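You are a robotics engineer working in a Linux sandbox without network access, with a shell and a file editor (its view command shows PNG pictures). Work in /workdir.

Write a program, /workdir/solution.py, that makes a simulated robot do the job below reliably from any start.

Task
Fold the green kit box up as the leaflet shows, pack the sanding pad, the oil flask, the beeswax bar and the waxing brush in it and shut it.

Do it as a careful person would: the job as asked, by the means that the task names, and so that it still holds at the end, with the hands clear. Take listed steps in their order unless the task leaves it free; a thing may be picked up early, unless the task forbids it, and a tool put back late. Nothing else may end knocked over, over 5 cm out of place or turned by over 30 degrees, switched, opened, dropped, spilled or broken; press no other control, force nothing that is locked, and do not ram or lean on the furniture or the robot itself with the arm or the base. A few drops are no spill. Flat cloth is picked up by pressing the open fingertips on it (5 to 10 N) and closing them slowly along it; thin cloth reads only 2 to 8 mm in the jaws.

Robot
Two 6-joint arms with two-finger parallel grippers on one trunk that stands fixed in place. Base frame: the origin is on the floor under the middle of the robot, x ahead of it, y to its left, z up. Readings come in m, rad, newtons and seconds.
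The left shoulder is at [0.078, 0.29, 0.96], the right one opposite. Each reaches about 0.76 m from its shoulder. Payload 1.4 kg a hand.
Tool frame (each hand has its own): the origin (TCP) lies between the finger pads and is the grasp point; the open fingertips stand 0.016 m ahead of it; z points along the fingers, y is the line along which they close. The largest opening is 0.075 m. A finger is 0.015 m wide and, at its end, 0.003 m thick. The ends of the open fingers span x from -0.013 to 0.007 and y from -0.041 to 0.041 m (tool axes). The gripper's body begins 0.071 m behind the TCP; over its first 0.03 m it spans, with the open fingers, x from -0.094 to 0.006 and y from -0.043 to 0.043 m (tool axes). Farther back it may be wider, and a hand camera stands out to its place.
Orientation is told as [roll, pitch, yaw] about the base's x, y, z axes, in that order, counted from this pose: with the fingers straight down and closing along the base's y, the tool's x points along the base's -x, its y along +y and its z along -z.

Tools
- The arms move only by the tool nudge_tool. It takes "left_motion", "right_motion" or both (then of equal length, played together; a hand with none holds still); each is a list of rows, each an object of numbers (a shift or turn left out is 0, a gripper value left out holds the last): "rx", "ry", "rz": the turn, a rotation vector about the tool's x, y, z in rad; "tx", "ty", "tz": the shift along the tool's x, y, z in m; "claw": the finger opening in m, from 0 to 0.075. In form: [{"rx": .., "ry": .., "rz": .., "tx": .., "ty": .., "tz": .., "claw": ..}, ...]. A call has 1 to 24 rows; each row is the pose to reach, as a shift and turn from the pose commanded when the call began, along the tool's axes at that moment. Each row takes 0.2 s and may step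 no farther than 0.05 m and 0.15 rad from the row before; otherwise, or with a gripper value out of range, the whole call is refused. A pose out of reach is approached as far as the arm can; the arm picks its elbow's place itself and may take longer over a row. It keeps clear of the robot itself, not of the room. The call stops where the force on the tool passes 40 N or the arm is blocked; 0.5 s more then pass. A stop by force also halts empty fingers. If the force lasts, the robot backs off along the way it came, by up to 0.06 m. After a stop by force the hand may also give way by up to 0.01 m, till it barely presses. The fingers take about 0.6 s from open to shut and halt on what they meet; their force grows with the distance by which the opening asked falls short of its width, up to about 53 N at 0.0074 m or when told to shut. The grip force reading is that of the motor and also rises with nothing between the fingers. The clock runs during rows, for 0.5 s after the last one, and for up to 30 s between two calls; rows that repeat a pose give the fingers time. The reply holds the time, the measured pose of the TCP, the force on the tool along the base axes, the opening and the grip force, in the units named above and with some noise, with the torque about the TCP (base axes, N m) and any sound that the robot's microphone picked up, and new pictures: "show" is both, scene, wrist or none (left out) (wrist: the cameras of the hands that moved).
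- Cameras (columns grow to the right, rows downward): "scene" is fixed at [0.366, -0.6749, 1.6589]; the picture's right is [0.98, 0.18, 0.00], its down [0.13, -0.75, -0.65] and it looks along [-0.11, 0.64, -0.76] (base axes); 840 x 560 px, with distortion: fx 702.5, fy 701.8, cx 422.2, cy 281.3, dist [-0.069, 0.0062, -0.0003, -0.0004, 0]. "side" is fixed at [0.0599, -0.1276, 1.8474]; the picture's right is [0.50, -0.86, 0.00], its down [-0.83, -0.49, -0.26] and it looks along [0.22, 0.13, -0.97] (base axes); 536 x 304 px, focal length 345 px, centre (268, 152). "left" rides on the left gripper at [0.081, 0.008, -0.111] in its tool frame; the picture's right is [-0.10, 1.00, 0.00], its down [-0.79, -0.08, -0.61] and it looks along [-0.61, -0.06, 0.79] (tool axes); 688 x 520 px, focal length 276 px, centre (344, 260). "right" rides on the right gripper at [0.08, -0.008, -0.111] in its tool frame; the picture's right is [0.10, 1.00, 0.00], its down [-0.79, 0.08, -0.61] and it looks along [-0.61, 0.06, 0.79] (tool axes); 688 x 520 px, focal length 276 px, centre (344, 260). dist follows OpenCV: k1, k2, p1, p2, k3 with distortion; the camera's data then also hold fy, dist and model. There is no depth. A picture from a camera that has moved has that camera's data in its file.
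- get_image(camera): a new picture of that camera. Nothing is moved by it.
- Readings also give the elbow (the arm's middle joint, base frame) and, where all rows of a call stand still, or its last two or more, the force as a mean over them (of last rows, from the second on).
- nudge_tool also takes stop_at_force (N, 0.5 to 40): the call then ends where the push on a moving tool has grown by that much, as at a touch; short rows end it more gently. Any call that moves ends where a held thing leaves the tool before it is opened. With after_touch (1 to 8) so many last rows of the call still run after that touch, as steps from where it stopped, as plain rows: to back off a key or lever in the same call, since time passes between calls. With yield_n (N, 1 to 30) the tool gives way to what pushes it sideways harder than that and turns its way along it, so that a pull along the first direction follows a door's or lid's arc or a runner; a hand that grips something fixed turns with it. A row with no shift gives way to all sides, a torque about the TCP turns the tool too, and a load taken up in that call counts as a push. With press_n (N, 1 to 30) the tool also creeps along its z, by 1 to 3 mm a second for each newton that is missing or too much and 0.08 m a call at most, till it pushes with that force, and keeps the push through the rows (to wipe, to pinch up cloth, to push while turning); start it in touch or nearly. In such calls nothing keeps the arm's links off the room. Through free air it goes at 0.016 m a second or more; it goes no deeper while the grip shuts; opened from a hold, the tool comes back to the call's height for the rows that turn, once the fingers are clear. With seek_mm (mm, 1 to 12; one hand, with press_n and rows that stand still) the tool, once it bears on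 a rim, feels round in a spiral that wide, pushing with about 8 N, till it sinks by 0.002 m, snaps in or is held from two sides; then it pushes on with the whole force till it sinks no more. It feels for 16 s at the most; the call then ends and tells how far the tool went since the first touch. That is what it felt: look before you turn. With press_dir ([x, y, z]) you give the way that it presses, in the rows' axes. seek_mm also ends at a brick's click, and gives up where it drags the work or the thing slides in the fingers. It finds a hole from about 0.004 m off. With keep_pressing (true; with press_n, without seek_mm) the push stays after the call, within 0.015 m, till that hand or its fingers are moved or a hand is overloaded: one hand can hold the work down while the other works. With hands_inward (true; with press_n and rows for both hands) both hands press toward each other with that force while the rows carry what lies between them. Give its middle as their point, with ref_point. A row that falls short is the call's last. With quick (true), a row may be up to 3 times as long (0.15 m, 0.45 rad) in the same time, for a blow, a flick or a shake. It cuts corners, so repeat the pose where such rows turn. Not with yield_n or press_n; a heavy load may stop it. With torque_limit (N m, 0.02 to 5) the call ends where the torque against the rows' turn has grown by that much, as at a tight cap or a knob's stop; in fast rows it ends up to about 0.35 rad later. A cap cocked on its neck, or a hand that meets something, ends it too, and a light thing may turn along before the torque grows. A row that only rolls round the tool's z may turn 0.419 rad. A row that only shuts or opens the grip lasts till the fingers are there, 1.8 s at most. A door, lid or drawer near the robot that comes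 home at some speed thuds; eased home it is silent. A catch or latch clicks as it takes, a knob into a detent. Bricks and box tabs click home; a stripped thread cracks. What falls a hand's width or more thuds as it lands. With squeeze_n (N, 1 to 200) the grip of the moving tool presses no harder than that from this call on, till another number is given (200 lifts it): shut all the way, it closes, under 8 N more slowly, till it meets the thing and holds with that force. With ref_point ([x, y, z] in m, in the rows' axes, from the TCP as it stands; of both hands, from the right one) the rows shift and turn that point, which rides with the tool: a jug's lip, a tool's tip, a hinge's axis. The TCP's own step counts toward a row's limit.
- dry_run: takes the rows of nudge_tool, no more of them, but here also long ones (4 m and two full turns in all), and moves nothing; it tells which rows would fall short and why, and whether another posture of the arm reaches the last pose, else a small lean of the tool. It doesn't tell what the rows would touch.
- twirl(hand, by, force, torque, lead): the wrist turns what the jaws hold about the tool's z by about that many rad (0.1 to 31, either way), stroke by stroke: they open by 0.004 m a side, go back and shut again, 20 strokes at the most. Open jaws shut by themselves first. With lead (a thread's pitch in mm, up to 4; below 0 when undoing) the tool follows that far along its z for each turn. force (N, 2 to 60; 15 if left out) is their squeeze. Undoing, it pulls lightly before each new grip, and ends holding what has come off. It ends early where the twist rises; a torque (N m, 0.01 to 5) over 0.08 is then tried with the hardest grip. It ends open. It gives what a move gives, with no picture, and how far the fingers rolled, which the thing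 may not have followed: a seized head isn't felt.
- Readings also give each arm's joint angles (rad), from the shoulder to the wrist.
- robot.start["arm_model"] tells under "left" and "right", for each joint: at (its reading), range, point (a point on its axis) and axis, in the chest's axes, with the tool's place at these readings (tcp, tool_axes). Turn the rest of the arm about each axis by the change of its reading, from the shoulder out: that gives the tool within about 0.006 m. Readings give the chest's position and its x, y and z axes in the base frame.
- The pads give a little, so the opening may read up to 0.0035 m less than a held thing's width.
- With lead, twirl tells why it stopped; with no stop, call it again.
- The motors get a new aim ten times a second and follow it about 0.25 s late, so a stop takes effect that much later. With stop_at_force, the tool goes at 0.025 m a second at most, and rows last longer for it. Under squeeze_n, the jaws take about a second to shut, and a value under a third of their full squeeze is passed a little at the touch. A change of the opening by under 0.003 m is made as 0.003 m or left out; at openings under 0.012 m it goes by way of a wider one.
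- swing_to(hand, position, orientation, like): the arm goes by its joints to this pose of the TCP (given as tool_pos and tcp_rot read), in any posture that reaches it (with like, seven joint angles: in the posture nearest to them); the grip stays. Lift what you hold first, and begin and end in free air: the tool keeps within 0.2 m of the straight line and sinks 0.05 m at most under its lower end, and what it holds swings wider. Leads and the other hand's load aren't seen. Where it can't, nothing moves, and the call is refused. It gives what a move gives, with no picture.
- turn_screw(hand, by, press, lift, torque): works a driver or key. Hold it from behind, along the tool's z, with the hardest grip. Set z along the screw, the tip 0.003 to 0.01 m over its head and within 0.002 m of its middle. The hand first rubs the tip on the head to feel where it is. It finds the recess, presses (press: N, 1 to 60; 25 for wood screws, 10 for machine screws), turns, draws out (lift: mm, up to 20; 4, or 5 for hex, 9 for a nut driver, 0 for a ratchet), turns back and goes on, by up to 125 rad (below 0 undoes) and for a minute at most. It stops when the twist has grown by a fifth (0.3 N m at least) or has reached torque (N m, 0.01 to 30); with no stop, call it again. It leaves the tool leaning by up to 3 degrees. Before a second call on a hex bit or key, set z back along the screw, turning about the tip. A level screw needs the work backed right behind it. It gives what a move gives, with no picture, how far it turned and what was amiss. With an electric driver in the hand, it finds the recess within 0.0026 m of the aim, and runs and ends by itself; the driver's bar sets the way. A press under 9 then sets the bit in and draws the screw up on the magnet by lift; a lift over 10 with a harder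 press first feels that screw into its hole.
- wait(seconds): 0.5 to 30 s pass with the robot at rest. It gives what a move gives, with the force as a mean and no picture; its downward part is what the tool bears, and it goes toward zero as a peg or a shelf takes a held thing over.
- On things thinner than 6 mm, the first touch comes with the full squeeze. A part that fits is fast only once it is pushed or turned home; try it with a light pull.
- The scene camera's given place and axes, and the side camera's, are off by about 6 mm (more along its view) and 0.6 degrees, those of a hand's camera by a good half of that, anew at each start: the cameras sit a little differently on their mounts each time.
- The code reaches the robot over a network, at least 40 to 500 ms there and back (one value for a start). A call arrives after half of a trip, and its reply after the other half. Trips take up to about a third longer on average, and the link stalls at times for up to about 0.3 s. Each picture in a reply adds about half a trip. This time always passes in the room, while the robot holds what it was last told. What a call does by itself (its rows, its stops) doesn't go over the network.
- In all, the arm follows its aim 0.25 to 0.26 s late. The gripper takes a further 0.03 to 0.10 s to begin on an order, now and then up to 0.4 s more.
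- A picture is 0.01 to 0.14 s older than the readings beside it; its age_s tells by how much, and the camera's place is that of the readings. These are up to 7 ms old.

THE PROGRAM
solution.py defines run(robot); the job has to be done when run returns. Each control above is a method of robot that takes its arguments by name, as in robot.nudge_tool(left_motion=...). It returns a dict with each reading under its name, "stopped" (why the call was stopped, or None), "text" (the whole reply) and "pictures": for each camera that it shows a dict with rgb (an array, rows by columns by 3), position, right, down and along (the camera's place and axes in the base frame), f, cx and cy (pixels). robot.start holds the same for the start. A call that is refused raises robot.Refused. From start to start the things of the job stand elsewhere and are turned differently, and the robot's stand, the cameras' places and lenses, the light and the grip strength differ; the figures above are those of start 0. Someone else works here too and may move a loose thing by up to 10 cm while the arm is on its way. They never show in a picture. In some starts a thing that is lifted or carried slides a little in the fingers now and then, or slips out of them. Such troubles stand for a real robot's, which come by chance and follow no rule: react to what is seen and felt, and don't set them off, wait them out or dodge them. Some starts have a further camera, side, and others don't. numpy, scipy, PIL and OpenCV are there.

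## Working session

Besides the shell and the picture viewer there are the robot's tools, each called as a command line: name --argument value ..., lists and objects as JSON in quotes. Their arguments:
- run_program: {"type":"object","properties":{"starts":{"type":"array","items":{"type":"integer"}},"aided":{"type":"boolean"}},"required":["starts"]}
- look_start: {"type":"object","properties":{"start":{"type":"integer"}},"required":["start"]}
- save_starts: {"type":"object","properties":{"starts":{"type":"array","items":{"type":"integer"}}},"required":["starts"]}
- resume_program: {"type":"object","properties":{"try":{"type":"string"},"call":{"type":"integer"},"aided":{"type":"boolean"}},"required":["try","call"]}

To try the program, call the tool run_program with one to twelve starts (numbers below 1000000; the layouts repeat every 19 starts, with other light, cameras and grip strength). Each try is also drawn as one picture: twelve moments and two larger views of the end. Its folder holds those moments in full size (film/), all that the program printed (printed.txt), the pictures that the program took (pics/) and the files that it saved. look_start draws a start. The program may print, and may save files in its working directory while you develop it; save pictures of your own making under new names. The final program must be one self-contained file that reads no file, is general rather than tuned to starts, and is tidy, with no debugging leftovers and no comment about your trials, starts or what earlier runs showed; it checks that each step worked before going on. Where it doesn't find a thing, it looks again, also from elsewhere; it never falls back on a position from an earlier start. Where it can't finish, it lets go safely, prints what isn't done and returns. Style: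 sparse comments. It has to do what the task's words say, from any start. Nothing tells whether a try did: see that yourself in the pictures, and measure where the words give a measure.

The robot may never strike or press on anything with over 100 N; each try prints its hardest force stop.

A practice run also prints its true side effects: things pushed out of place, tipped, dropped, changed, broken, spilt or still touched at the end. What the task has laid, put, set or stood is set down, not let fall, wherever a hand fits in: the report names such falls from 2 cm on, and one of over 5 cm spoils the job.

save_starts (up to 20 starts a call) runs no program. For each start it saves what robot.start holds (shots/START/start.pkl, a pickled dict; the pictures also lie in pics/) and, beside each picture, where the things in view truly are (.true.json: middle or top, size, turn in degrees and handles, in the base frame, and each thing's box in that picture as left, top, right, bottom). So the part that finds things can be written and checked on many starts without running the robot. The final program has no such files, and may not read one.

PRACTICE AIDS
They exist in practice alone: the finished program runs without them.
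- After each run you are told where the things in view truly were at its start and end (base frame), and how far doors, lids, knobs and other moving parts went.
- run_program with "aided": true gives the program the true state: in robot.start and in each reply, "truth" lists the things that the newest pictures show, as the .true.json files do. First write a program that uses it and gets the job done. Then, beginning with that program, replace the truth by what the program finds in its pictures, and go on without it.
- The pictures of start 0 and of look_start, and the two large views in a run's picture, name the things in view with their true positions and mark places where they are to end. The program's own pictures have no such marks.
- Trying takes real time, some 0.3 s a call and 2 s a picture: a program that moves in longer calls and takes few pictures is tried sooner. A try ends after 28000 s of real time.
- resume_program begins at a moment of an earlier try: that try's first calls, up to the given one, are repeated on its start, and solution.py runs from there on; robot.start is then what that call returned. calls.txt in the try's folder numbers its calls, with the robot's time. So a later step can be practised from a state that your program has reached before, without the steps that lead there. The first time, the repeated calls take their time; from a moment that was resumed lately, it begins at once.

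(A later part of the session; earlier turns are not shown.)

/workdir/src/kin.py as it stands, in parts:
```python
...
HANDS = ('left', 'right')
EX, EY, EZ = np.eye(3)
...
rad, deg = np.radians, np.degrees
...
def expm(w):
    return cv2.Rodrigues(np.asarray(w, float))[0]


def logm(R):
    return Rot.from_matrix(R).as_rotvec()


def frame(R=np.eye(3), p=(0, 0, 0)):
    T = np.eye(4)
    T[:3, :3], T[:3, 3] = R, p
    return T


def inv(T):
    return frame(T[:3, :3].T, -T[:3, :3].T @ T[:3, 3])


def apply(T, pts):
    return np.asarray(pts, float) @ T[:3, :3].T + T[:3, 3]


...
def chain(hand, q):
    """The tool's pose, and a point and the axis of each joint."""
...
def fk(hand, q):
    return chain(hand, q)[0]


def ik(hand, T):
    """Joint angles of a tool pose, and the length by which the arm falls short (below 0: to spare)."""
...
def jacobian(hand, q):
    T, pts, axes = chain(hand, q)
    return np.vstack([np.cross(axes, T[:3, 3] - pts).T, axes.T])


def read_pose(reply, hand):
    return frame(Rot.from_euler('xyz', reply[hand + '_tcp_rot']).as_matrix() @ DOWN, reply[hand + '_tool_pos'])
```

```bash
cd /workdir; ls runs/003_start9; cat > tmp/t.py <<'EOF'
import sys,pickle; sys.path.insert(0,'src')
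from kin import *
np.set_printoptions(precision=1,suppress=True,linewidth=170)
for r in ('003_start15','003_start9'):
    L=pickle.load(open(f'runs/{r}/log.pkl','rb'))
    prev={h:None for h in HANDS}
    acc={h:[] for h in HANDS}
    for i,e in enumerate(L[1:]):
        for h in HANDS:
            qc=ik(h,e['cmd'][h])[0]; q=ik(h,read_pose(e['reply'],h))[0]
            if prev[h] is not None and np.abs(qc-prev[h]).max()>1e-6:
                F=np.r_[e['reply'].get(h+'_mean force',e['reply'][h+'_wrist_force']),e['reply'][h+'_torque']]
                tau=jacobian(h,q).T@F
                if i>=len(L)-29:
                    if r=='003_start9': print(h,(qc-prev[h])*1000,(q-qc)*1000,tau*10)
                elif e['reply']['pictures']: acc[h].append(np.r_[np.sign(qc-prev[h]),(q-qc)*1000,tau])
            prev[h]=qc
    for h in HANDS:
        A=np.array(acc[h])
        for j in range(6):
            c=np.linalg.lstsq(np.c_[A[:,j],np.ones(len(A))],A[:,6+j],rcond=None)[0]
            k=np.linalg.lstsq(np.c_[A[:,6+j],np.ones(len(A))],A[:,12+j],rcond=None)[0]
            print(r,h,j,c,'res %.1f'%np.std(A[:,6+j]-np.c_[A[:,j],np.ones(len(A))]@c),'Kp',k*1000)
    ims=[p['rgb'] for e in L[1:] for p in e['reply']['pictures'].values()]
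    cv2.imwrite('tmp/a.png',np.vstack([np.hstack([cv2.resize(i,(344,260),interpolation=cv2.INTER_AREA) for i in ims[k:k+4]]) for k in (0,4,16)])[...,::-1])
EOF
python3 tmp/t.py
```

```text
calls.txt
film
film.png
log.pkl
pics
printed.txt
solution.py
003_start15 left 0 [-5.3 -0.1] res 1.2 Kp [ 13.  111.6]
003_start15 left 1 [-11.2  -0.9] res 4.9 Kp [-51.1 -23.9]
003_start15 left 2 [-9.3  5.3] res 6.3 Kp [ 122.9 -245.8]
003_start15 left 3 [-7.2 -2.3] res 6.0 Kp [-82.1 313.8]
003_start15 left 4 [-7.5  0.1] res 2.3 Kp [  1.9 -11.6]
003_start15 left 5 [-7.7 -0.9] res 2.2 Kp [10.  51.2]
003_start15 right 0 [-4.4 -0.4] res 1.2 Kp [ 57.5 117.8]
003_start15 right 1 [-12.5   2. ] res 5.5 Kp [-48.2 385.1]
003_start15 right 2 [-9.8  1. ] res 5.0 Kp [141.9  19.5]
003_start15 right 3 [-7.4  1.2] res 5.3 Kp [ 22.6 160.4]
003_start15 right 4 [-5.9 -0.1] res 1.5 Kp [  7.3 -49.7]
003_start15 right 5 [-5.9  1.3] res 2.6 Kp [ 9.  -0.8]
left [ 4.  4. -4.  4.  4.  4.] [  2.7 -13.5  14.7  -1.4   8.5   6.7] [ 1.8  3.8 16.1 12.2 -1.   1.4]
left [ 4.  4. -4.  4.  4.  4.] [ -1.1 -11.7  12.7  -3.3   5.    2.8] [ 0.5  6.7 16.   9.9 -0.6  1.1]
left [ 4.  4. -4.  4.  4.  4.] [-1.4 -5.1  2.7  0.8  2.4 -1.4] [ 1.3  3.9 14.2  9.8 -0.4  0.3]
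left [ 4.  4. -4.  4.  4.  4.] [-4.8 -8.6  6.  -2.9 -1.6 -4.8] [ 1.1  5.5 13.8  8.3 -0.5  0.3]
left [ 4.  4. -4.  4.  4.  4.] [ -4.5 -12.4  11.3  -5.7  -3.9  -4.5] [ 1.   8.5 18.9 10.8 -1.1  0.4]
left [ 4.  4. -4.  4.  4.  4.] [-2.8 -9.5 11.  -7.  -4.5 -6.8] [-1.2  6.4 14.7  8.6 -0.4  0. ]
left [ 4.  4. -4.  4.  4.  4.] [ -6.7 -13.1  14.5 -10.9  -8.5 -10.7] [-2.6  4.6 13.3  8.5  1.3 -0.7]
left [-4. -4.  4. -4. -4. -4.] [ -3.1 -10.5  12.1  -9.   -5.   -7.1] [-2.6  8.1 19.2 11.6  0.5 -0.2]
left [-4. -4.  4. -4. -4. -4.] [-2.3 -5.8  5.3 -4.4 -3.4 -4.3] [-0.4 -1.5 -3.8 -2.2  0.4  0. ]
left [-4. -4.  4. -4. -4. -4.] [ 0.5 -0.3 -0.6  1.9  1.1  0.5] [-0.7  1.   1.6  0.8  0.6 -0. ]
left [-4. -4.  4. -4. -4. -4.] [ 1.5  1.4 -2.3  4.9  1.7  3.6] [-0.4  1.6  6.9  5.1 -0.3  0.9]
left [-4. -4.  4. -4. -4. -4.] [ 0.2  4.7 -5.   1.5  3.9  3.2] [  3.3  -2.  -11.6  -8.9  -1.3   0.6]
left [-4. -4.  4. -4. -4. -4.] [  3.8   9.7 -10.6   7.9   8.4   5.8] [  0.4  -3.1 -13.3  -9.7   0.4  -0.6]
left [-4. -4.  4. -4. -4. -4.] [ 4.9 11.9 -7.8  5.6 10.   7.9] [  3.1  -3.5 -12.6  -8.4  -0.7   0.1]
left [ 12.  12. -12.  12.  12.  12.] [-2.   2.3  2.2 -1.1 -0.4 -2. ] [-0.6  2.9  4.2  1.6  0.4 -0.3]
left [ 12.  12. -12.  12.  12.  12.] [-6.5 -8.3  8.8 -6.6 -9.8 -8.5] [-4.2  3.4 10.1  6.5  1.8 -0.2]
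left [ 12.  12. -12.  12.  12.  12.] [ -7.2 -16.9  18.  -11.9  -9.7 -10.1] [-1.2  2.4 16.5 13.1  0.2 -0. ]
left [ 12.  12. -12.  12.  12.  12.] [ -5.8 -11.3   8.8  -4.4 -10.9 -10.6] [-0.3  5.9 15.5  9.7 -0.3  0.3]
left [ 12.  12. -12.  12.  12.  12.] [ -5.4 -13.   12.5  -7.2  -6.7  -7.2] [-2.5  5.7 13.4  7.8  0.5 -0.4]
left [ 12.  12. -12.  12.  12.  12.] [ -5.3 -11.9  11.1  -3.2  -8.8  -7.1] [-0.7  6.4 17.3 11.  -0.5  0. ]
left [ 12.  12. -12.  12.  12.  12.] [ -6.8 -10.3   8.9  -5.1 -10.4  -9.5] [-2.4  4.6 15.1 10.1  0.5 -0.4]
left [-12. -12.  12. -12. -12. -12.] [ 1.1  0.4 -3.   5.9  1.4 -0.6] [ 0.6  0.  -3.5 -3.   0.1 -0.2]
left [-12. -12.  12. -12. -12. -12.] [ 2.7 10.9 -5.8  4.8  2.8  3. ] [  3.4  -5.2 -14.7  -9.6  -1.    0.4]
left [-12. -12.  12. -12. -12. -12.] [ 4.1 15.5 -8.8  7.3  7.5  6.4] [  5.5  -5.  -14.1  -8.9  -2.1   0.5]
left [-12. -12.  12. -12. -12. -12.] [ 5.5 14.8 -9.4  8.6  8.1  8.7] [  5.9  -6.4 -14.6  -8.7  -2.1   0.8]
left [-12. -12.  12. -12. -12. -12.] [  3.1  15.  -10.9  10.3   7.5   8.2] [  2.7  -2.6 -13.   -9.6  -0.8   0.3]
left [-12. -12.  12. -12. -12. -12.] [ 1.2 10.1 -5.2  3.4  4.9  8.3] [  4.5  -5.4 -13.4  -8.3  -1.9   1. ]
left [-12. -12.  12. -12. -12. -12.] [ 4.2 11.7 -4.9  5.3  8.7  4.2] [ 4.4 -1.9 -9.3 -7.  -1.4  0.5]
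003_start9 left 0 [-4.5 -0.5] res 1.6 Kp [ 33.1 208.6]
003_start9 left 1 [-11.1   0.1] res 4.8 Kp [-48.1 369.5]
003_start9 left 2 [-10.3  -0.1] res 2.5 Kp [152.6 369.7]
003_start9 left 3 [-6.3  2. ] res 3.9 Kp [-125.5  773.1]
003_start9 left 4 [-8.   0.6] res 2.2 Kp [  2.  -50.9]
003_start9 left 5 [-6.5 -0. ] res 1.7 Kp [ 7.4 31.6]
003_start9 right 0 [-3.6 -0.5] res 1.7 Kp [44.6 80.4]
003_start9 right 1 [-14.7   2.6] res 2.5 Kp [-37.  618.5]
003_start9 right 2 [-11.4  -2.2] res 3.8 Kp [153.4 762.6]
003_start9 right 3 [-10.1   2.3] res 3.8 Kp [-42.5 566.8]
003_start9 right 4 [-7.   0.2] res 2.4 Kp [ 10.6 -17.1]
003_start9 right 5 [-5.5  0.9] res 2.7 Kp [  0.3 -56.9]
```

View /workdir/tmp/a.png

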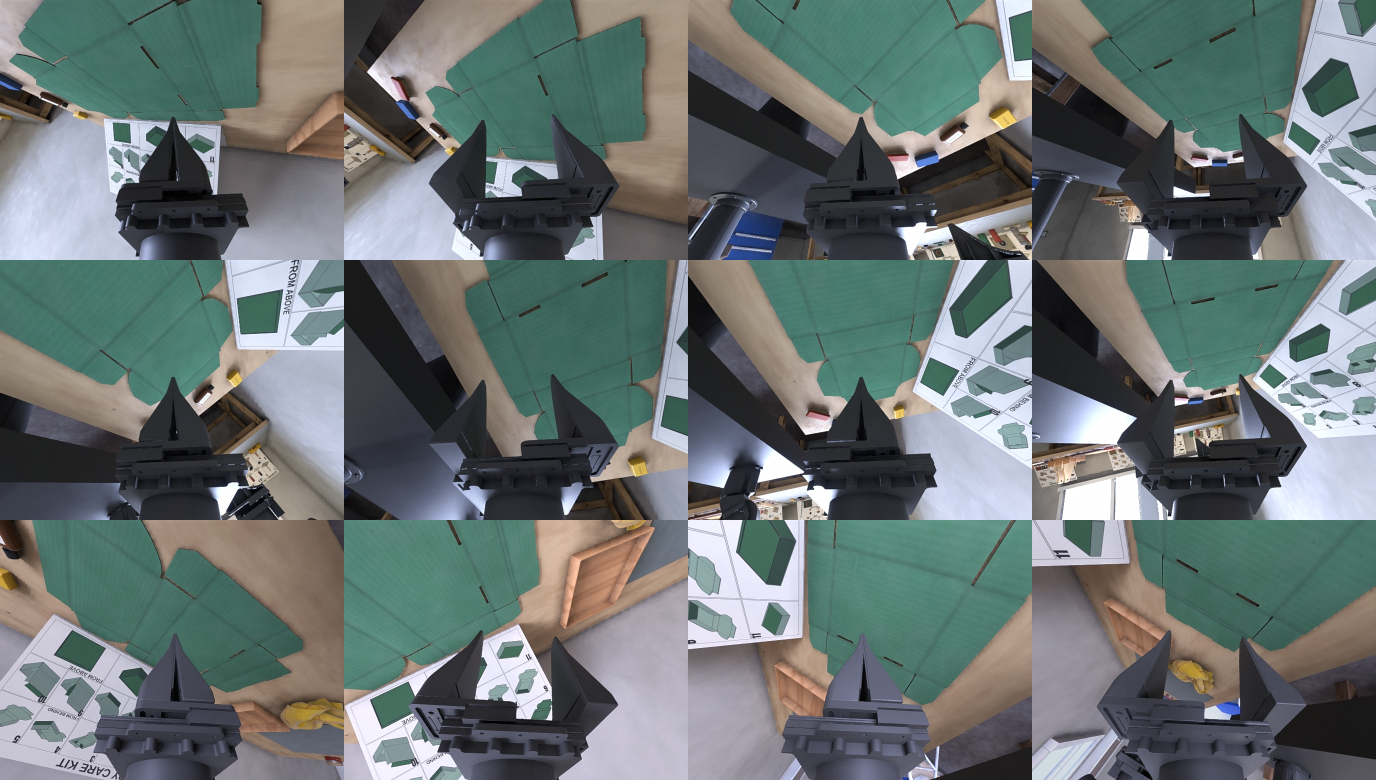

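```bash
cd /workdir; cat > src/vis0.py <<'EOF'

from scipy.optimize import least_squares
from scipy.ndimage import map_coordinates
HALF = [(0, -309.1), (69.5, -309.1), (82, -265), (87.2, -265), (87.2, -259.5), (132, -242.5), (132, -183), (115, -154), (96, -137), (87.2, -133.5), (87.2, -127),
        (91.3, -127), (91.3, -72), (95, -72), (95, -131), (132.5, -131), (142.5, -112), (142.5, -71.5), (144.7, -71.5), (144.7, 71.5), (142.5, 71.5),
        (142.5, 112), (132.5, 131), (95, 131), (95, 72), (91.3, 72), (91.3, 127), (88, 127), (88, 134), (85, 186), (66, 186), (65, 189.7), (34, 189.7), (33, 186), (0, 186)]
SLOT = [(33, 65.5), (33, 70), (69, 70), (69, 65.5), (33, 65.5)]

def outline_samples(half=HALF, slot=SLOT, step=5.0):
    P, N, I = [], [], []
    k = 0
    for poly in (half, slot):
        poly = np.array(poly, float)
        for a, b in zip(poly[:-1], poly[1:]):
            L = np.linalg.norm(b - a); k += 1
            if L < 8: continue
            n = max(1, int((L - 5) / step))
            t = (2.5 + (np.arange(n) + .5) / n * (L - 5)) / L
            for s in (1, -1):
                P.append((a + t[:, None] * (b - a)) * [s, 1]); N.append(np.tile(np.array([(b - a)[1], -(b - a)[0]]) / L * [s, 1], (n, 1))); I += [k - 1] * n
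    P, N = np.vstack(P), np.vstack(N)
    return np.c_[P / 1000, np.full(len(P), 0.003)], np.c_[N, np.zeros(len(N))], np.array(I)

def cam_pose(p):
    R = np.c_[p['right'], p['down'], p['along']]
    u, _, v = np.linalg.svd(R)
    return frame(u @ v, p['position'])

def project(p, C, pts):
    q = (np.asarray(pts) - C[:3, 3]) @ C[:3, :3]
    z = np.maximum(q[..., 2], 1e-3)
    x, y = q[..., 0] / z, q[..., 1] / z
    if 'dist' in p:
        r2 = np.minimum(x * x + y * y, 2.0); k = p['dist']; f = 1 + k[0] * r2 + k[1] * r2 * r2
        x, y = x * f + 2 * k[2] * x * y + k[3] * (r2 + 2 * x * x), y * f + k[2] * (r2 + 2 * y * y) + 2 * k[3] * x * y
    return np.stack([x * p['f'] + p['cx'] - 0.5, y * p.get('fy', p['f']) + p['cy'] - 0.5], -1), q[..., 2]

def greenness(rgb):
    im = cv2.GaussianBlur(rgb.astype('f4'), (0, 0), 0.6)
    return (im[..., 1] - im[..., 0]) / (im[..., 1] + im[..., 0] + 10), im

def fit_flat(p, C, P, N, searches=(30, 30, 20, 12, 6, 4, 3, 3), mask=None):
    g, im = greenness(p['rgb']); H, W = g.shape
    for it, S in enumerate(searches):
        uv, z = project(p, C, P); uv2, _ = project(p, C, P + 1e-4 * N); uv3, _ = project(p, C, P + 1e-4 * np.cross(N, EZ))
        t = uv3 - uv; t /= np.linalg.norm(t, axis=1)[:, None] + 1e-12; n = np.c_[t[:, 1], -t[:, 0]]; n *= np.sign(((uv2 - uv) * n).sum(1))[:, None]
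        ok = (z > 0.02) & (uv[:, 0] > 4) & (uv[:, 0] < W - 5) & (uv[:, 1] > 4) & (uv[:, 1] < H - 5)
        s = np.arange(-S - 1, S + 1.01, 0.5)
        Q = uv[:, None] + s[None, :, None] * n[:, None]
        prof = map_coordinates(g, [Q[..., 1], Q[..., 0]], order=1, mode='nearest')
        d = prof[:, :-4] - prof[:, 4:]
        if mask is not None: d = d * (1 - map_coordinates(mask, [Q[:, 2:-2, 1], Q[:, 2:-2, 0]], order=0, mode='nearest'))
        d = d * (prof[:, :-4] > 0.1)
        j = np.clip((d * (1 - 0.4 * (s[2:-2] / S) ** 2)).argmax(1), 1, d.shape[1] - 2); i = np.arange(len(j))
        a, b, c = d[i, j - 1], d[i, j], d[i, j + 1]
        off = s[2:-2][j] + 0.5 * np.clip(0.5 * (a - c) / np.minimum(a - 2 * b + c, -1e-6), -1, 1)
        ok &= b > 0.08
        tgt = uv + off[:, None] * n
        def res(x):
            u, _ = project(p, C @ frame(expm(x[:3]), x[3:]), P[ok])
            return np.r_[((u - tgt[ok]) * n[ok]).sum(1), x[:3] / 0.03, x[3:] / 0.01]
        r = least_squares(res, np.zeros(6), loss='cauchy', f_scale=max(0.5, S / 6), x_scale=[.01] * 3 + [.002] * 3, max_nfev=15)
        C = C @ frame(expm(r.x[:3]), r.x[3:])
    return C, ok, r.fun[:-6], tgt, n, np.linalg.inv(r.jac.T @ r.jac)

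def box_frame(T):
    D = {x['name']: x for x in T}
    b = D['green kit box']; c = np.array(b['centre']); c[2] = 0.74
    a = rad(b['yaw'] + 180)
    return frame(expm(EZ * a), c)
EOF
cat > tmp/cal.py <<'EOF'
import sys,pickle
exec(open('src/kin.py').read()+open('src/vis0.py').read())
np.set_printoptions(precision=1,suppress=True,linewidth=170)
P,N,I=outline_samples()
out=[]; seg={}
ims=[]
for r in ('003_start15','003_start9'):
    L=pickle.load(open(f'runs/{r}/log.pkl','rb'))
    B=box_frame(L[0]['reply']['truth'])
    for h in HANDS:
      pics=[(e,e['reply']['pictures'][h]) for e in L[1:] if h in e['reply']['pictures']]
      corr=np.eye(4)
      for e,p in pics:
        g,im=greenness(p['rgb'])
        mask=np.zeros(g.shape,'f4')
        w=e['reply'][h+'_width']
        T=read_pose(e['reply'],h); C0=cam_pose(p)
        for s in (1,-1):
            pts=np.array([(x,s*(w/2+y),z) for x,y,z in [(.009,-.002,.018),(-.013,-.002,.018),(.009,.005,.018),(-.013,.005,.018),(.009,-.002,-.075),(.009,.03,-.075),(-.095,-.002,-.06),(-.095,.03,-.06),(.009,.024,-.04)]])
            cv2.fillConvexPoly(mask,cv2.convexHull(project(p,C0,apply(T,pts))[0].astype('i4')),1)
        mask[335:,130:580]=1; mask=cv2.dilate(mask,np.ones((13,13)))
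        C,ok,res,tgt,n,cov=fit_flat(p,inv(B)@C0@corr,P,N,mask=mask)
        Cw=B@C; D=Cw@inv(C0)
        Tt=D@T
        good=np.abs(res)<1
        print(r[4:],h,ok.sum(),good.sum(),'dpos',(Tt-T)[:3,3]*1000,'drot',deg(logm(D[:3,:3])),'tool',deg(logm((inv(T)@Tt)[:3,:3])),'sd',np.sqrt(np.diag(cov))[3:]*1000)
        if good.mean()>0.7:
            out.append(dict(run=r,h=h,T=T,Tt=Tt,C0=C0,C=Cw,cov=cov,cmd=e['cmd'][h],p=p,B=B,ok=ok,tgt=tgt,n=n,w=w)); corr=inv(C0)@Cw
        if len(ims)<4:
            v=p['rgb'].copy(); v[mask>0]//=2
            for u in project(p,C,P)[0]: cv2.circle(v,tuple(np.clip(u,-999,999).round().astype(int)),1,(255,0,0),-1)
            ims.append(v)
cv2.imwrite('tmp/a.png',np.vstack([np.hstack(ims[:2]),np.hstack(ims[2:])])[...,::-1])
pickle.dump(out,open('tmp/cal.pkl','wb'))
EOF
python3 tmp/cal.py | awk 'NR%2'
```

```text
start15 left 199 170 dpos [-4.5 -1.7  9.2] drot [ 1.  -4.1 -1.9] tool [-0.1 -3.1  3.5] sd [0.6 0.6 0.4]
start15 left 158 151 dpos [ -4.7 -10.1  -0.8] drot [-1.9 -2.5 -2.2] tool [-3.  -0.5  2.3] sd [1.9 1.  1. ]
start15 left 133 118 dpos [-6.1 -7.7  2.2] drot [-1.  -2.9 -2.1] tool [-2.8 -0.9  2.2] sd [1.4 1.3 0.7]
start15 left 160 145 dpos [ -7.8 -10.1   0.7] drot [-1.1 -3.2 -2.4] tool [-2.5 -1.9  2.6] sd [1.6 1.  0.6]
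start15 left 125 122 dpos [-11.5 -13.4  -2.5] drot [ 0.1 -3.1 -1.1] tool [-1.2 -2.7  1.4] sd [2.3 1.2 0.7]
start15 left 194 169 dpos [-5.9 -5.6  6.7] drot [-0.2 -4.7 -1.9] tool [-0.7 -2.7  4.2] sd [1.3 1.1 0.4]
start15 left 238 211 dpos [-6.  -8.5  4.6] drot [-0.2 -2.7 -1.9] tool [ 0.1 -2.7  1.9] sd [0.7 0.5 0.2]
start15 left 134 120 dpos [-6.6 -8.7 -2.6] drot [-0.9 -2.4 -2. ] tool [-0.2 -2.7  1.8] sd [1.2 1.3 0.6]
start15 right 179 165 dpos [ 2.1  2.  -3.4] drot [ 1.4 -0.4  0.9] tool [-1.1 -1.1 -0.5] sd [0.7 1.2 0.3]
start15 right 119 107 dpos [-0.9  4.8 -4.6] drot [ 0.8 -0.7  0.8] tool [ 0.9 -0.9 -0.5] sd [1.2 0.8 0.5]
start15 right 125 120 dpos [0.  1.  0.7] drot [ 0.8 -0.7  1.8] tool [-1.7 -0.5 -1. ] sd [1.3 0.9 1.1]
start15 right 117 112 dpos [-2.6  7.7 -1.9] drot [ 1.5 -1.7  1.1] tool [ 0.8 -1.2 -2. ] sd [1.2 0.8 0.8]
start15 right 168 159 dpos [ 1.4  2.2 -2. ] drot [ 1.2 -1.8  1.4] tool [-1.  -1.5 -1.9] sd [1.8 1.  0.7]
start15 right 112 112 dpos [3.2 2.6 0.8] drot [ 1.1 -0.4  1.5] tool [-1.2 -0.7 -1.3] sd [1.7 2.6 1. ]
start15 right 128 121 dpos [-0.3  6.3 -2. ] drot [ 0.7 -0.4  1. ] tool [ 0.6 -1.  -0.6] sd [1.1 0.6 0.4]
start15 right 87 87 dpos [0.1 4.2 4. ] drot [ 0.8 -1.6  0.8] tool [ 1.1 -0.1 -1.6] sd [3.2 2.6 2. ]
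start9 left 245 223 dpos [-9.6  6.6 -1.4] drot [-0.6  1.7  0.8] tool [ 0.3  1.1 -1.6] sd [0.4 0.5 0.2]
start9 left 162 137 dpos [ 5.1 13.1  2.1] drot [1.7 0.9 1.2] tool [ 1.7  0.8 -1.2] sd [1.5 1.2 0.7]
start9 left 143 128 dpos [ 1.2 15.4 -3.8] drot [1.2 1.1 0.9] tool [ 1.4  0.9 -0.7] sd [1.3 1.7 1. ]
start9 left 162 155 dpos [-2.8 14.6 -0.1] drot [0.7 1.5 0.7] tool [ 1.3  0.9 -0.8] sd [1.5 0.9 0.7]
start9 left 160 135 dpos [-7.4 11.1 -8.5] drot [0.5 0.8 0.7] tool [-0.1  1.1 -0.4] sd [1.2 1.2 0.6]
start9 left 204 187 dpos [-8.7 10.4 -2.8] drot [0.2 2.  0.4] tool [ 0.6  1.2 -1.5] sd [0.8 1.1 0.3]
start9 left 225 211 dpos [-8.4  9.8 -1.3] drot [0.1 1.5 0.9] tool [ 0.1  1.4 -1. ] sd [0.6 0.8 0.2]
start9 left 160 139 dpos [-6.3 10.5  0.2] drot [0.7 1.5 1.2] tool [ 0.2  1.8 -1. ] sd [1.4 1.2 0.5]
start9 right 194 180 dpos [-0.1  2.8  1.5] drot [ 0.3 -5.7 -2.6] tool [ 3.2 -4.5  2.9] sd [0.7 0.7 0.2]
start9 right 117 102 dpos [-3.5  5.6  7.2] drot [ 1.4 -5.2 -2.9] tool [5.2 0.9 3.2] sd [1.1 1.  0.5]
start9 right 128 120 dpos [-7.   3.8  6.9] drot [ 1.  -4.8 -3.2] tool [ 0.9 -5.   2.9] sd [1.6 1.4 0.9]
start9 right 195 177 dpos [-1.6  5.3  0.2] drot [-0.6 -5.  -2.8] tool [-0.8 -5.1  2.5] sd [0.8 0.8 0.4]
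start9 right 99 90 dpos [-6.1  2.7  8.9] drot [ 2.5 -5.1 -3.2] tool [ 5.  -1.6  3.9] sd [1.6 1.3 0.4]
start9 right 143 134 dpos [-1.   6.1  2.4] drot [ 0.9 -4.8 -3.4] tool [ 4.3 -2.9  2.8] sd [1.1 0.7 0.5]
start9 right 116 108 dpos [-0.6  5.3  2.6] drot [ 0.7 -3.1 -3.8] tool [ 3.1 -3.3  2.1] sd [1.  2.1 0.7]
start9 right 128 123 dpos [-2.9  3.7  8.5] drot [ 2.3 -4.3 -3.2] tool [5.  0.7 3. ] sd [1.3 0.9 0.7]
```

View /workdir/tmp/a.png

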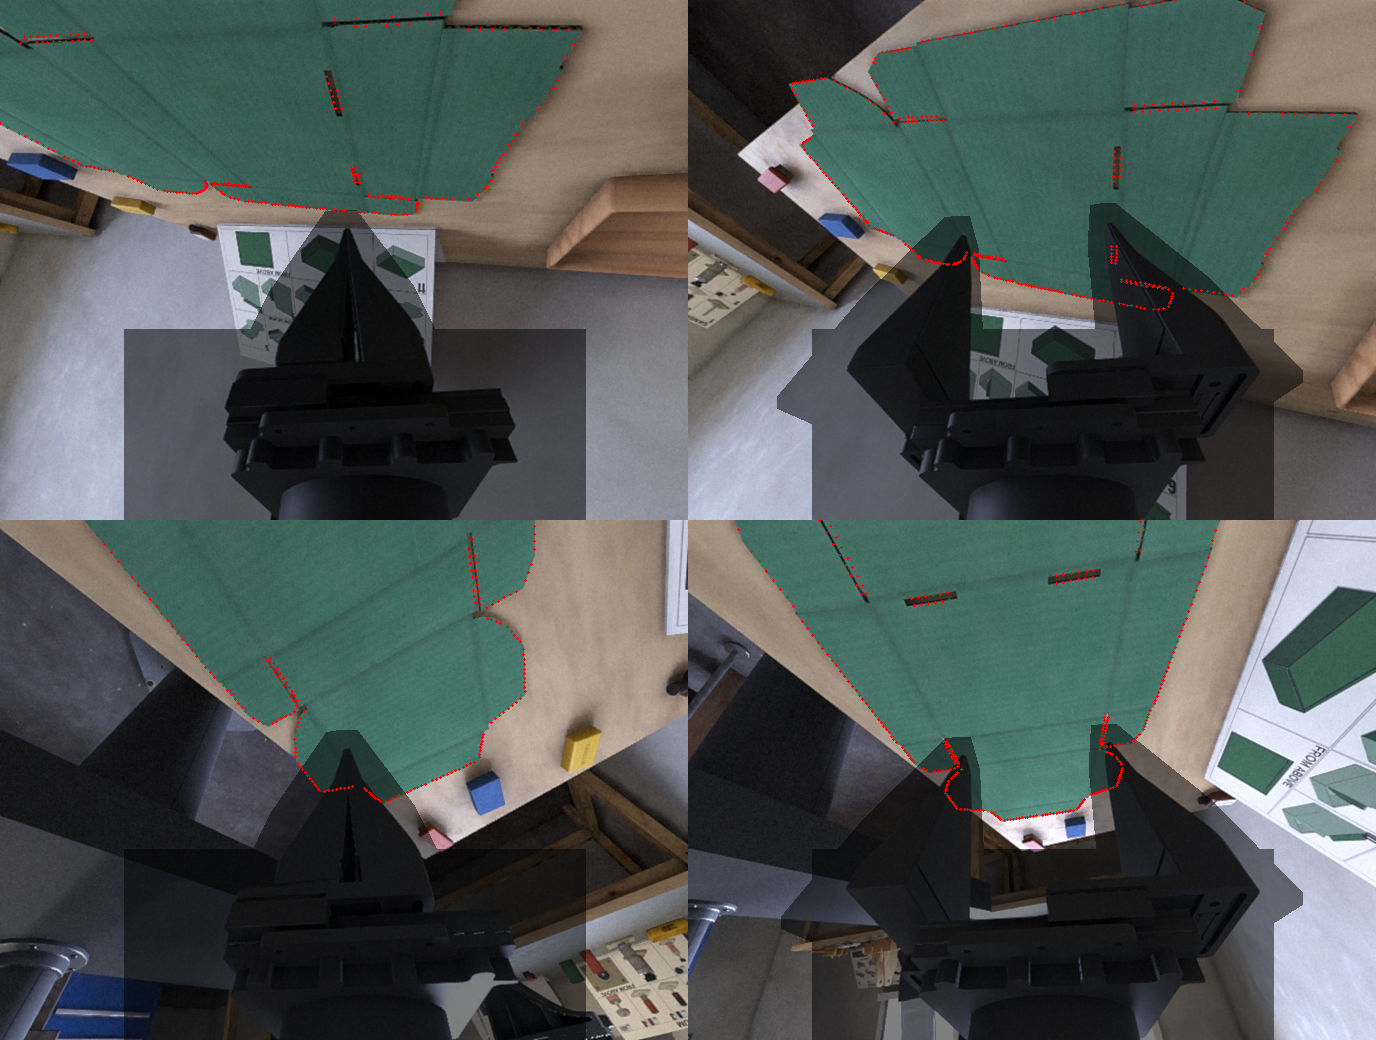

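```bash
cd /workdir; cat > tmp/avg.py <<'EOF'
import sys,pickle
exec(open('src/kin.py').read()+open('src/vis0.py').read())
out=pickle.load(open('tmp/cal.pkl','rb'))
S=5
ys=np.arange(-320*S,200*S)/S; xs=np.arange(0,155*S)/S
u,v=np.meshgrid(ys,xs)
acc=np.zeros(u.shape+(3,)); wt=np.zeros(u.shape)
for o in out:
  for s in (1,-1):
    W=np.stack([s*v/1000,u/1000,np.full(u.shape,.003)],-1)
    C=inv(o['B'])@o['C']
    uv,z=project(o['p'],C,W)
    d=np.linalg.norm(W-C[:3,3],axis=-1)
    w=(uv[...,0]>2)&(uv[...,0]<685)&(uv[...,1]>2)&((uv[...,1]<205)|((uv[...,1]<330)&(np.abs(uv[...,0]-344)>200)))&(z>0.02)
    w=w*((C[2,3]/d)/z**2)**3
    im=cv2.remap(o['p']['rgb'],uv[...,0].astype('f4'),uv[...,1].astype('f4'),cv2.INTER_CUBIC)
    acc+=im*w[...,None]; wt+=w
im=np.clip(acc/wt[...,None]*1.3,0,255).astype('u1').copy()
for poly in (HALF,SLOT):
    for x,y in poly: cv2.circle(im,(int((y+320)*S),int(x*S)),2,(255,0,0),-1)
im=np.vstack([im[:,:1300],im[:,1300:]])
cv2.imwrite('tmp/a.png',im[...,::-1])
EOF
python3 tmp/avg.py
```

```text
(no output)
```

View /workdir/tmp/a.png

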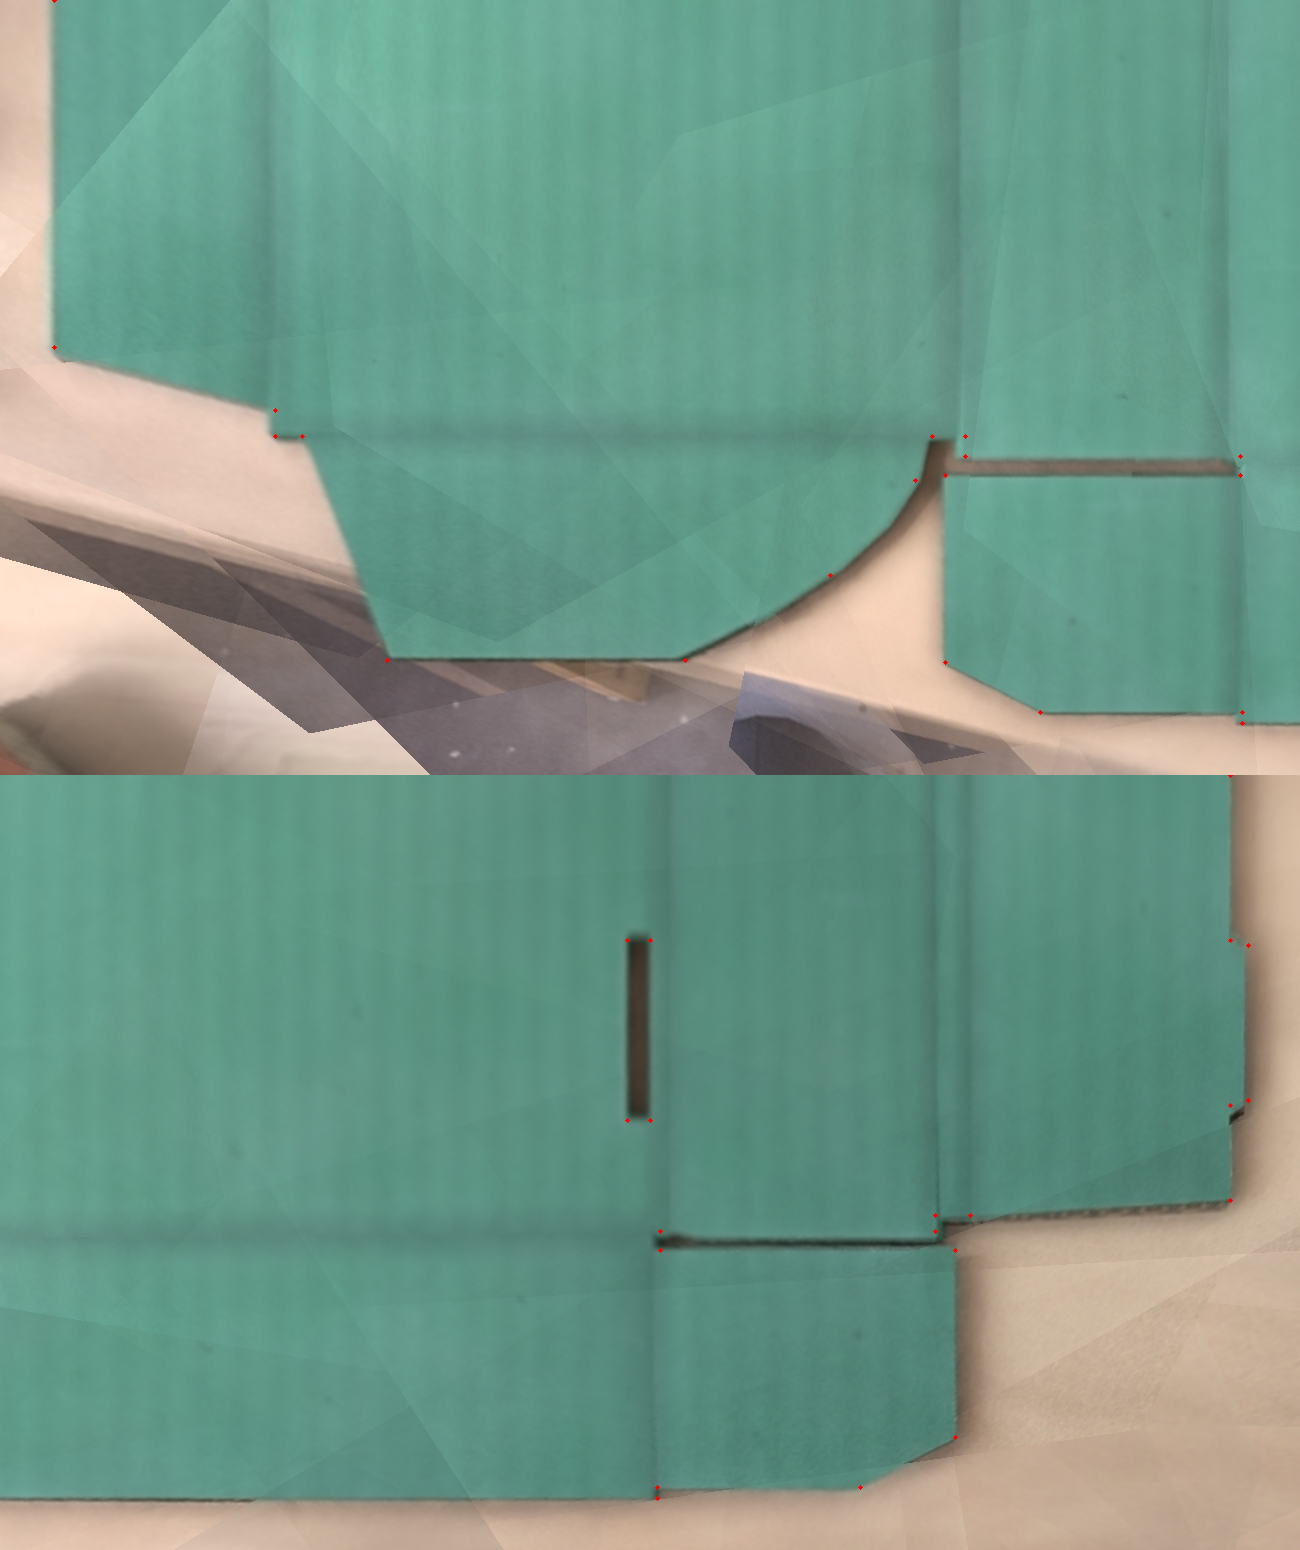

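```bash
cd /workdir; python3 - <<'EOF'
import re
s=open('src/vis0.py').read()
a=s.index('HALF ='); b=s.index('def outline_samples')
s=s[:a]+'''HALF = [(0, -309.4), (71.5, -309.4), (82, -265.9), (87.3, -265.9), (87.3, -259.5), (131.8, -242.4), (131.8, -183), (123.3, -166.5), (114.5, -152.8), (105.5, -142.3), (96, -136), (87.6, -134), (87.6, -128.5),
        (91.8, -128.5), (91.8, -72), (95, -72), (95, -131), (132.7, -131), (142.6, -112), (142.6, -72.2), (144.6, -72.2), (144.6, 72.2), (142.6, 72.2),
        (142.6, 112), (132.7, 131), (94.8, 131), (94.8, 72), (92.8, 72), (92.8, 128.4), (89, 128.4), (88.6, 134), (85.3, 186), (67.5, 186), (66, 189), (34, 189), (32.5, 186), (0, 186)]
SLOT = [(32, 65.5), (32, 69.8), (68.3, 69.8), (68.3, 65.5), (32, 65.5)]

'''+s[b:]
open('src/vis0.py','w').write(s)
EOF
python3 tmp/cal.py >/dev/null; cat > tmp/err.py <<'EOF'
import sys,pickle
exec(open('src/kin.py').read()+open('src/vis0.py').read())
np.set_printoptions(precision=1,suppress=True,linewidth=170)
out=pickle.load(open('tmp/cal.pkl','rb'))
def grav(h,q):
    T,pts,ax=chain(h,q)
    ms=[(1.47,(pts[1]+pts[2])/2),(0.98,(pts[2]+pts[3])/2),(0.47,pts[3]),(0.4,pts[4]),(0.9,apply(T,[-0.044,0,-0.11]))]
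    first=[9,0,1,2,3,4]
    return np.array([sum(np.dot(np.cross(p-pts[j],[0,0,-9.81*m]),ax[j]) for m,p in ms[first[j]:]) for j in range(6)])
for run in ('003_start15','003_start9'):
  for h in HANDS:
    O=[o for o in out if o['run']==run and o['h']==h]
    for o in O:
        o['q']=ik(h,o['T'])[0]; o['qc']=ik(h,o['cmd'])[0]; o['g']=grav(h,o['q']); o['M']=inv(o['T'])@o['C0']
        o['W']=np.linalg.cholesky(np.linalg.inv(o['cov']*0.3+np.diag([1e-6]*3+[.0003**2]*3))).T
    for name,use in (('off',[1,0,0,0,0]),('off+g',[1,1,0,0,0]),('off+g+bl',[1,1,1,0,0]),('off+g+gain',[1,1,0,1,0]),('off+g+bl+gain',[1,1,1,1,0]),('all',[1,1,1,1,1])):
        def model(x,o):
            q=o['q']+x[:6]+use[1]*x[6:12]*o['g']+use[2]*x[12:18]*np.tanh((o['qc']-o['q'])/.004)+use[3]*x[18:24]*(o['q']-np.array([0,1,1.3,.6,0,0]))+use[4]*x[36:42]*np.tanh(o['g']/0.1)
            return frame(expm(x[30:33]),x[33:36])@fk(h,q)@o['M']@frame(expm(x[24:27]),x[27:30])
        pr=np.r_[[.05]*6,[.003]*3,[.02]*3,[.01]*6,[.02]*6,[.006]*3,[.003]*3,.001,.001,.005,[.001]*3,[.01]*6]
        def dev(x):
            r=[]
            for o in O:
                D=inv(o['C'])@model(x,o); r.append(np.r_[logm(D[:3,:3]),D[:3,3]])
            return np.array(r)
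        def res(x): return np.r_[np.concatenate([o['W']@d for o,d in zip(O,dev(x))]),x/pr]
        r=least_squares(res,np.zeros(42),x_scale=pr,loss='soft_l1',f_scale=2)
        e=np.array([(model(r.x,o)@inv(o['M'])-o['C']@inv(o['M']))[:3,3] for o in O])*1000
        print(run[4:],h,len(O),name,'cost %.0f'%r.cost,'rms',np.sqrt((e**2).mean(0)),'rot',deg(np.sqrt((dev(r.x)[:,:3]**2).mean(0))))
        if name in('off+g+bl+gain',): x=r.x*1000; print('    off',x[:6],'g',x[6:12],'bl',x[12:18],'gain',x[18:24],'\n    cam',x[24:30],'base',x[30:36])
EOF
python3 tmp/err.py
```

```text
start15 left 16 off cost 162 rms [1.  0.9 0.9] rot [0.2 0.3 0.2]
start15 left 16 off+g cost 141 rms [1.  1.  0.9] rot [0.2 0.3 0.2]
start15 left 16 off+g+bl cost 90 rms [0.9 0.6 0.9] rot [0.2 0.3 0.1]
start15 left 16 off+g+gain cost 135 rms [1.  1.  0.8] rot [0.2 0.3 0.1]
start15 left 16 off+g+bl+gain cost 87 rms [0.9 0.6 0.8] rot [0.2 0.2 0.1]
    off [  4.5  16.5 -35.4 -50.9  13.5  47.1] g [ 0.   1.1  2.5  7.3 19.6  0. ] bl [-2.9 -0.2 -0.2  0.2 -1.1 -0.6] gain [-2.5  0.1  5.9  3.3  3.1 -0. ] 
    cam [-0.2  2.6  4.8 -3.  -1.3 -2.4] base [  2.8 -17.5   1.7   0.    1.2  -0.6]
start15 left 16 all cost 84 rms [0.9 0.6 0.8] rot [0.1 0.2 0.1]
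start15 right 16 off cost 149 rms [1.  0.8 0.8] rot [0.1 0.3 0.1]
start15 right 16 off+g cost 132 rms [1.  0.8 0.8] rot [0.1 0.3 0.1]
start15 right 16 off+g+bl cost 57 rms [0.4 0.4 0.6] rot [0.1 0.1 0.1]
start15 right 16 off+g+gain cost 89 rms [0.9 0.7 0.7] rot [0.1 0.2 0.1]
start15 right 16 off+g+bl+gain cost 50 rms [0.5 0.4 0.5] rot [0.1 0.1 0.1]
    off [ -2.8   2.5  -7.3 -26.2 -12.9 -23.8] g [-0.  -0.4  1.6  7.9  0.6  0. ] bl [-3.8 -0.6 -0.2 -0.7 -0.6 -1.2] gain [ 3.6 16.2  6.6  7.1 -3.8 -1.5] 
    cam [ 4.9  2.5  2.1 -1.   0.5  5.5] base [ 0.1 -5.  -5.4 -0.4 -1.2 -3.9]
start15 right 16 all cost 50 rms [0.5 0.4 0.5] rot [0.1 0.1 0.1]
start9 left 16 off cost 172 rms [0.8 0.9 0.8] rot [0.2 0.2 0.1]
start9 left 16 off+g cost 149 rms [0.7 1.  0.9] rot [0.2 0.2 0.1]
start9 left 16 off+g+bl cost 100 rms [0.6 0.7 0.8] rot [0.2 0.2 0.1]
start9 left 16 off+g+gain cost 144 rms [0.7 0.9 0.8] rot [0.2 0.2 0.1]
start9 left 16 off+g+bl+gain cost 94 rms [0.6 0.5 0.8] rot [0.2 0.1 0.1]
    off [ 23.1 -10.6 -17.2  15.2   9.9 -22.3] g [ 0.   2.2  1.3 12.  16.  -0. ] bl [-3.4 -1.5 -0.9 -0.2 -1.3 -0.3] gain [ 0.2 -5.1  8.7  9.9  3.6  0.6] 
    cam [ -2.5  -2.4  -1.3  -1.6  -3.4 -10.4] base [  1.4  -5.1 -24.3   3.3   6.6  -0.9]
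start9 left 16 all cost 90 rms [0.6 0.6 0.7] rot [0.2 0.1 0.1]
start9 right 16 off cost 147 rms [0.9 0.7 0.6] rot [0.1 0.2 0.1]
start9 right 16 off+g cost 123 rms [0.8 0.5 0.6] rot [0.1 0.2 0.1]
start9 right 16 off+g+bl cost 65 rms [0.6 0.3 0.5] rot [0.1 0.2 0.1]
start9 right 16 off+g+gain cost 86 rms [0.7 0.5 0.5] rot [0.1 0.2 0.1]
start9 right 16 off+g+bl+gain cost 56 rms [0.6 0.3 0.5] rot [0.1 0.1 0.1]
    off [ 19.9  -9.8   6.7 -49.   65.8  51.3] g [ 0.   0.9 -0.3 14.5 13.4 -0. ] bl [-3.4 -0.7  0.1 -0.2 -0.5 -0.9] gain [-0.4  5.4  5.   7.6  2.1 -2. ] 
    cam [-6.  -5.6 -2.1 -1.7 -2.2 -0.2] base [-1.  -9.  -4.9 -0.8  0.8 -0.6]
start9 right 16 all cost 55 rms [0.6 0.3 0.5] rot [0.1 0.1 0.1]
```

```bash
cd /workdir; cat > tmp/tips.py <<'EOF'
import sys,pickle
exec(open('src/kin.py').read()+open('src/vis0.py').read())
out=pickle.load(open('tmp/cal.pkl','rb'))
tiles=[]
for run in ('003_start15','003_start9'):
  for h in HANDS:
    O=[o for o in out if o['run']==run and o['h']==h]
    row=[]
    for op,ss in ((1,(-1,1)),(0,(1,))):
        oo=[o for o in O if (o['w']>0.04)==op]
        im=np.mean([o['p']['rgb'] for o in oo],0)
        o=oo[0]; M=inv(o['T'])@o['C0']
        for s in ss:
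            pts=np.array([[x,s*(o['w']/2+y),0.016] for x in (0.005,-0.005) for y in (0,0.003)])
            uv=project(o['p'],M,pts)[0]; u0,v0=(uv[0]-[30,12]).astype(int)
            t=cv2.resize((255*(im[v0:v0+50,u0:u0+60]/255)**.6).astype('u1'),None,fx=6,fy=6,interpolation=cv2.INTER_CUBIC)
            for k,u in enumerate(uv): cv2.circle(t,tuple(((u-[u0,v0]+.5)*6).astype(int)),2,(255,0,0) if k<2 else (255,255,0),-1)
            row.append(t)
    tiles.append(np.hstack(row))
cv2.imwrite('tmp/a.png',np.vstack(tiles)[...,::-1])
EOF
python3 tmp/tips.py
```

```text
(no output)
```

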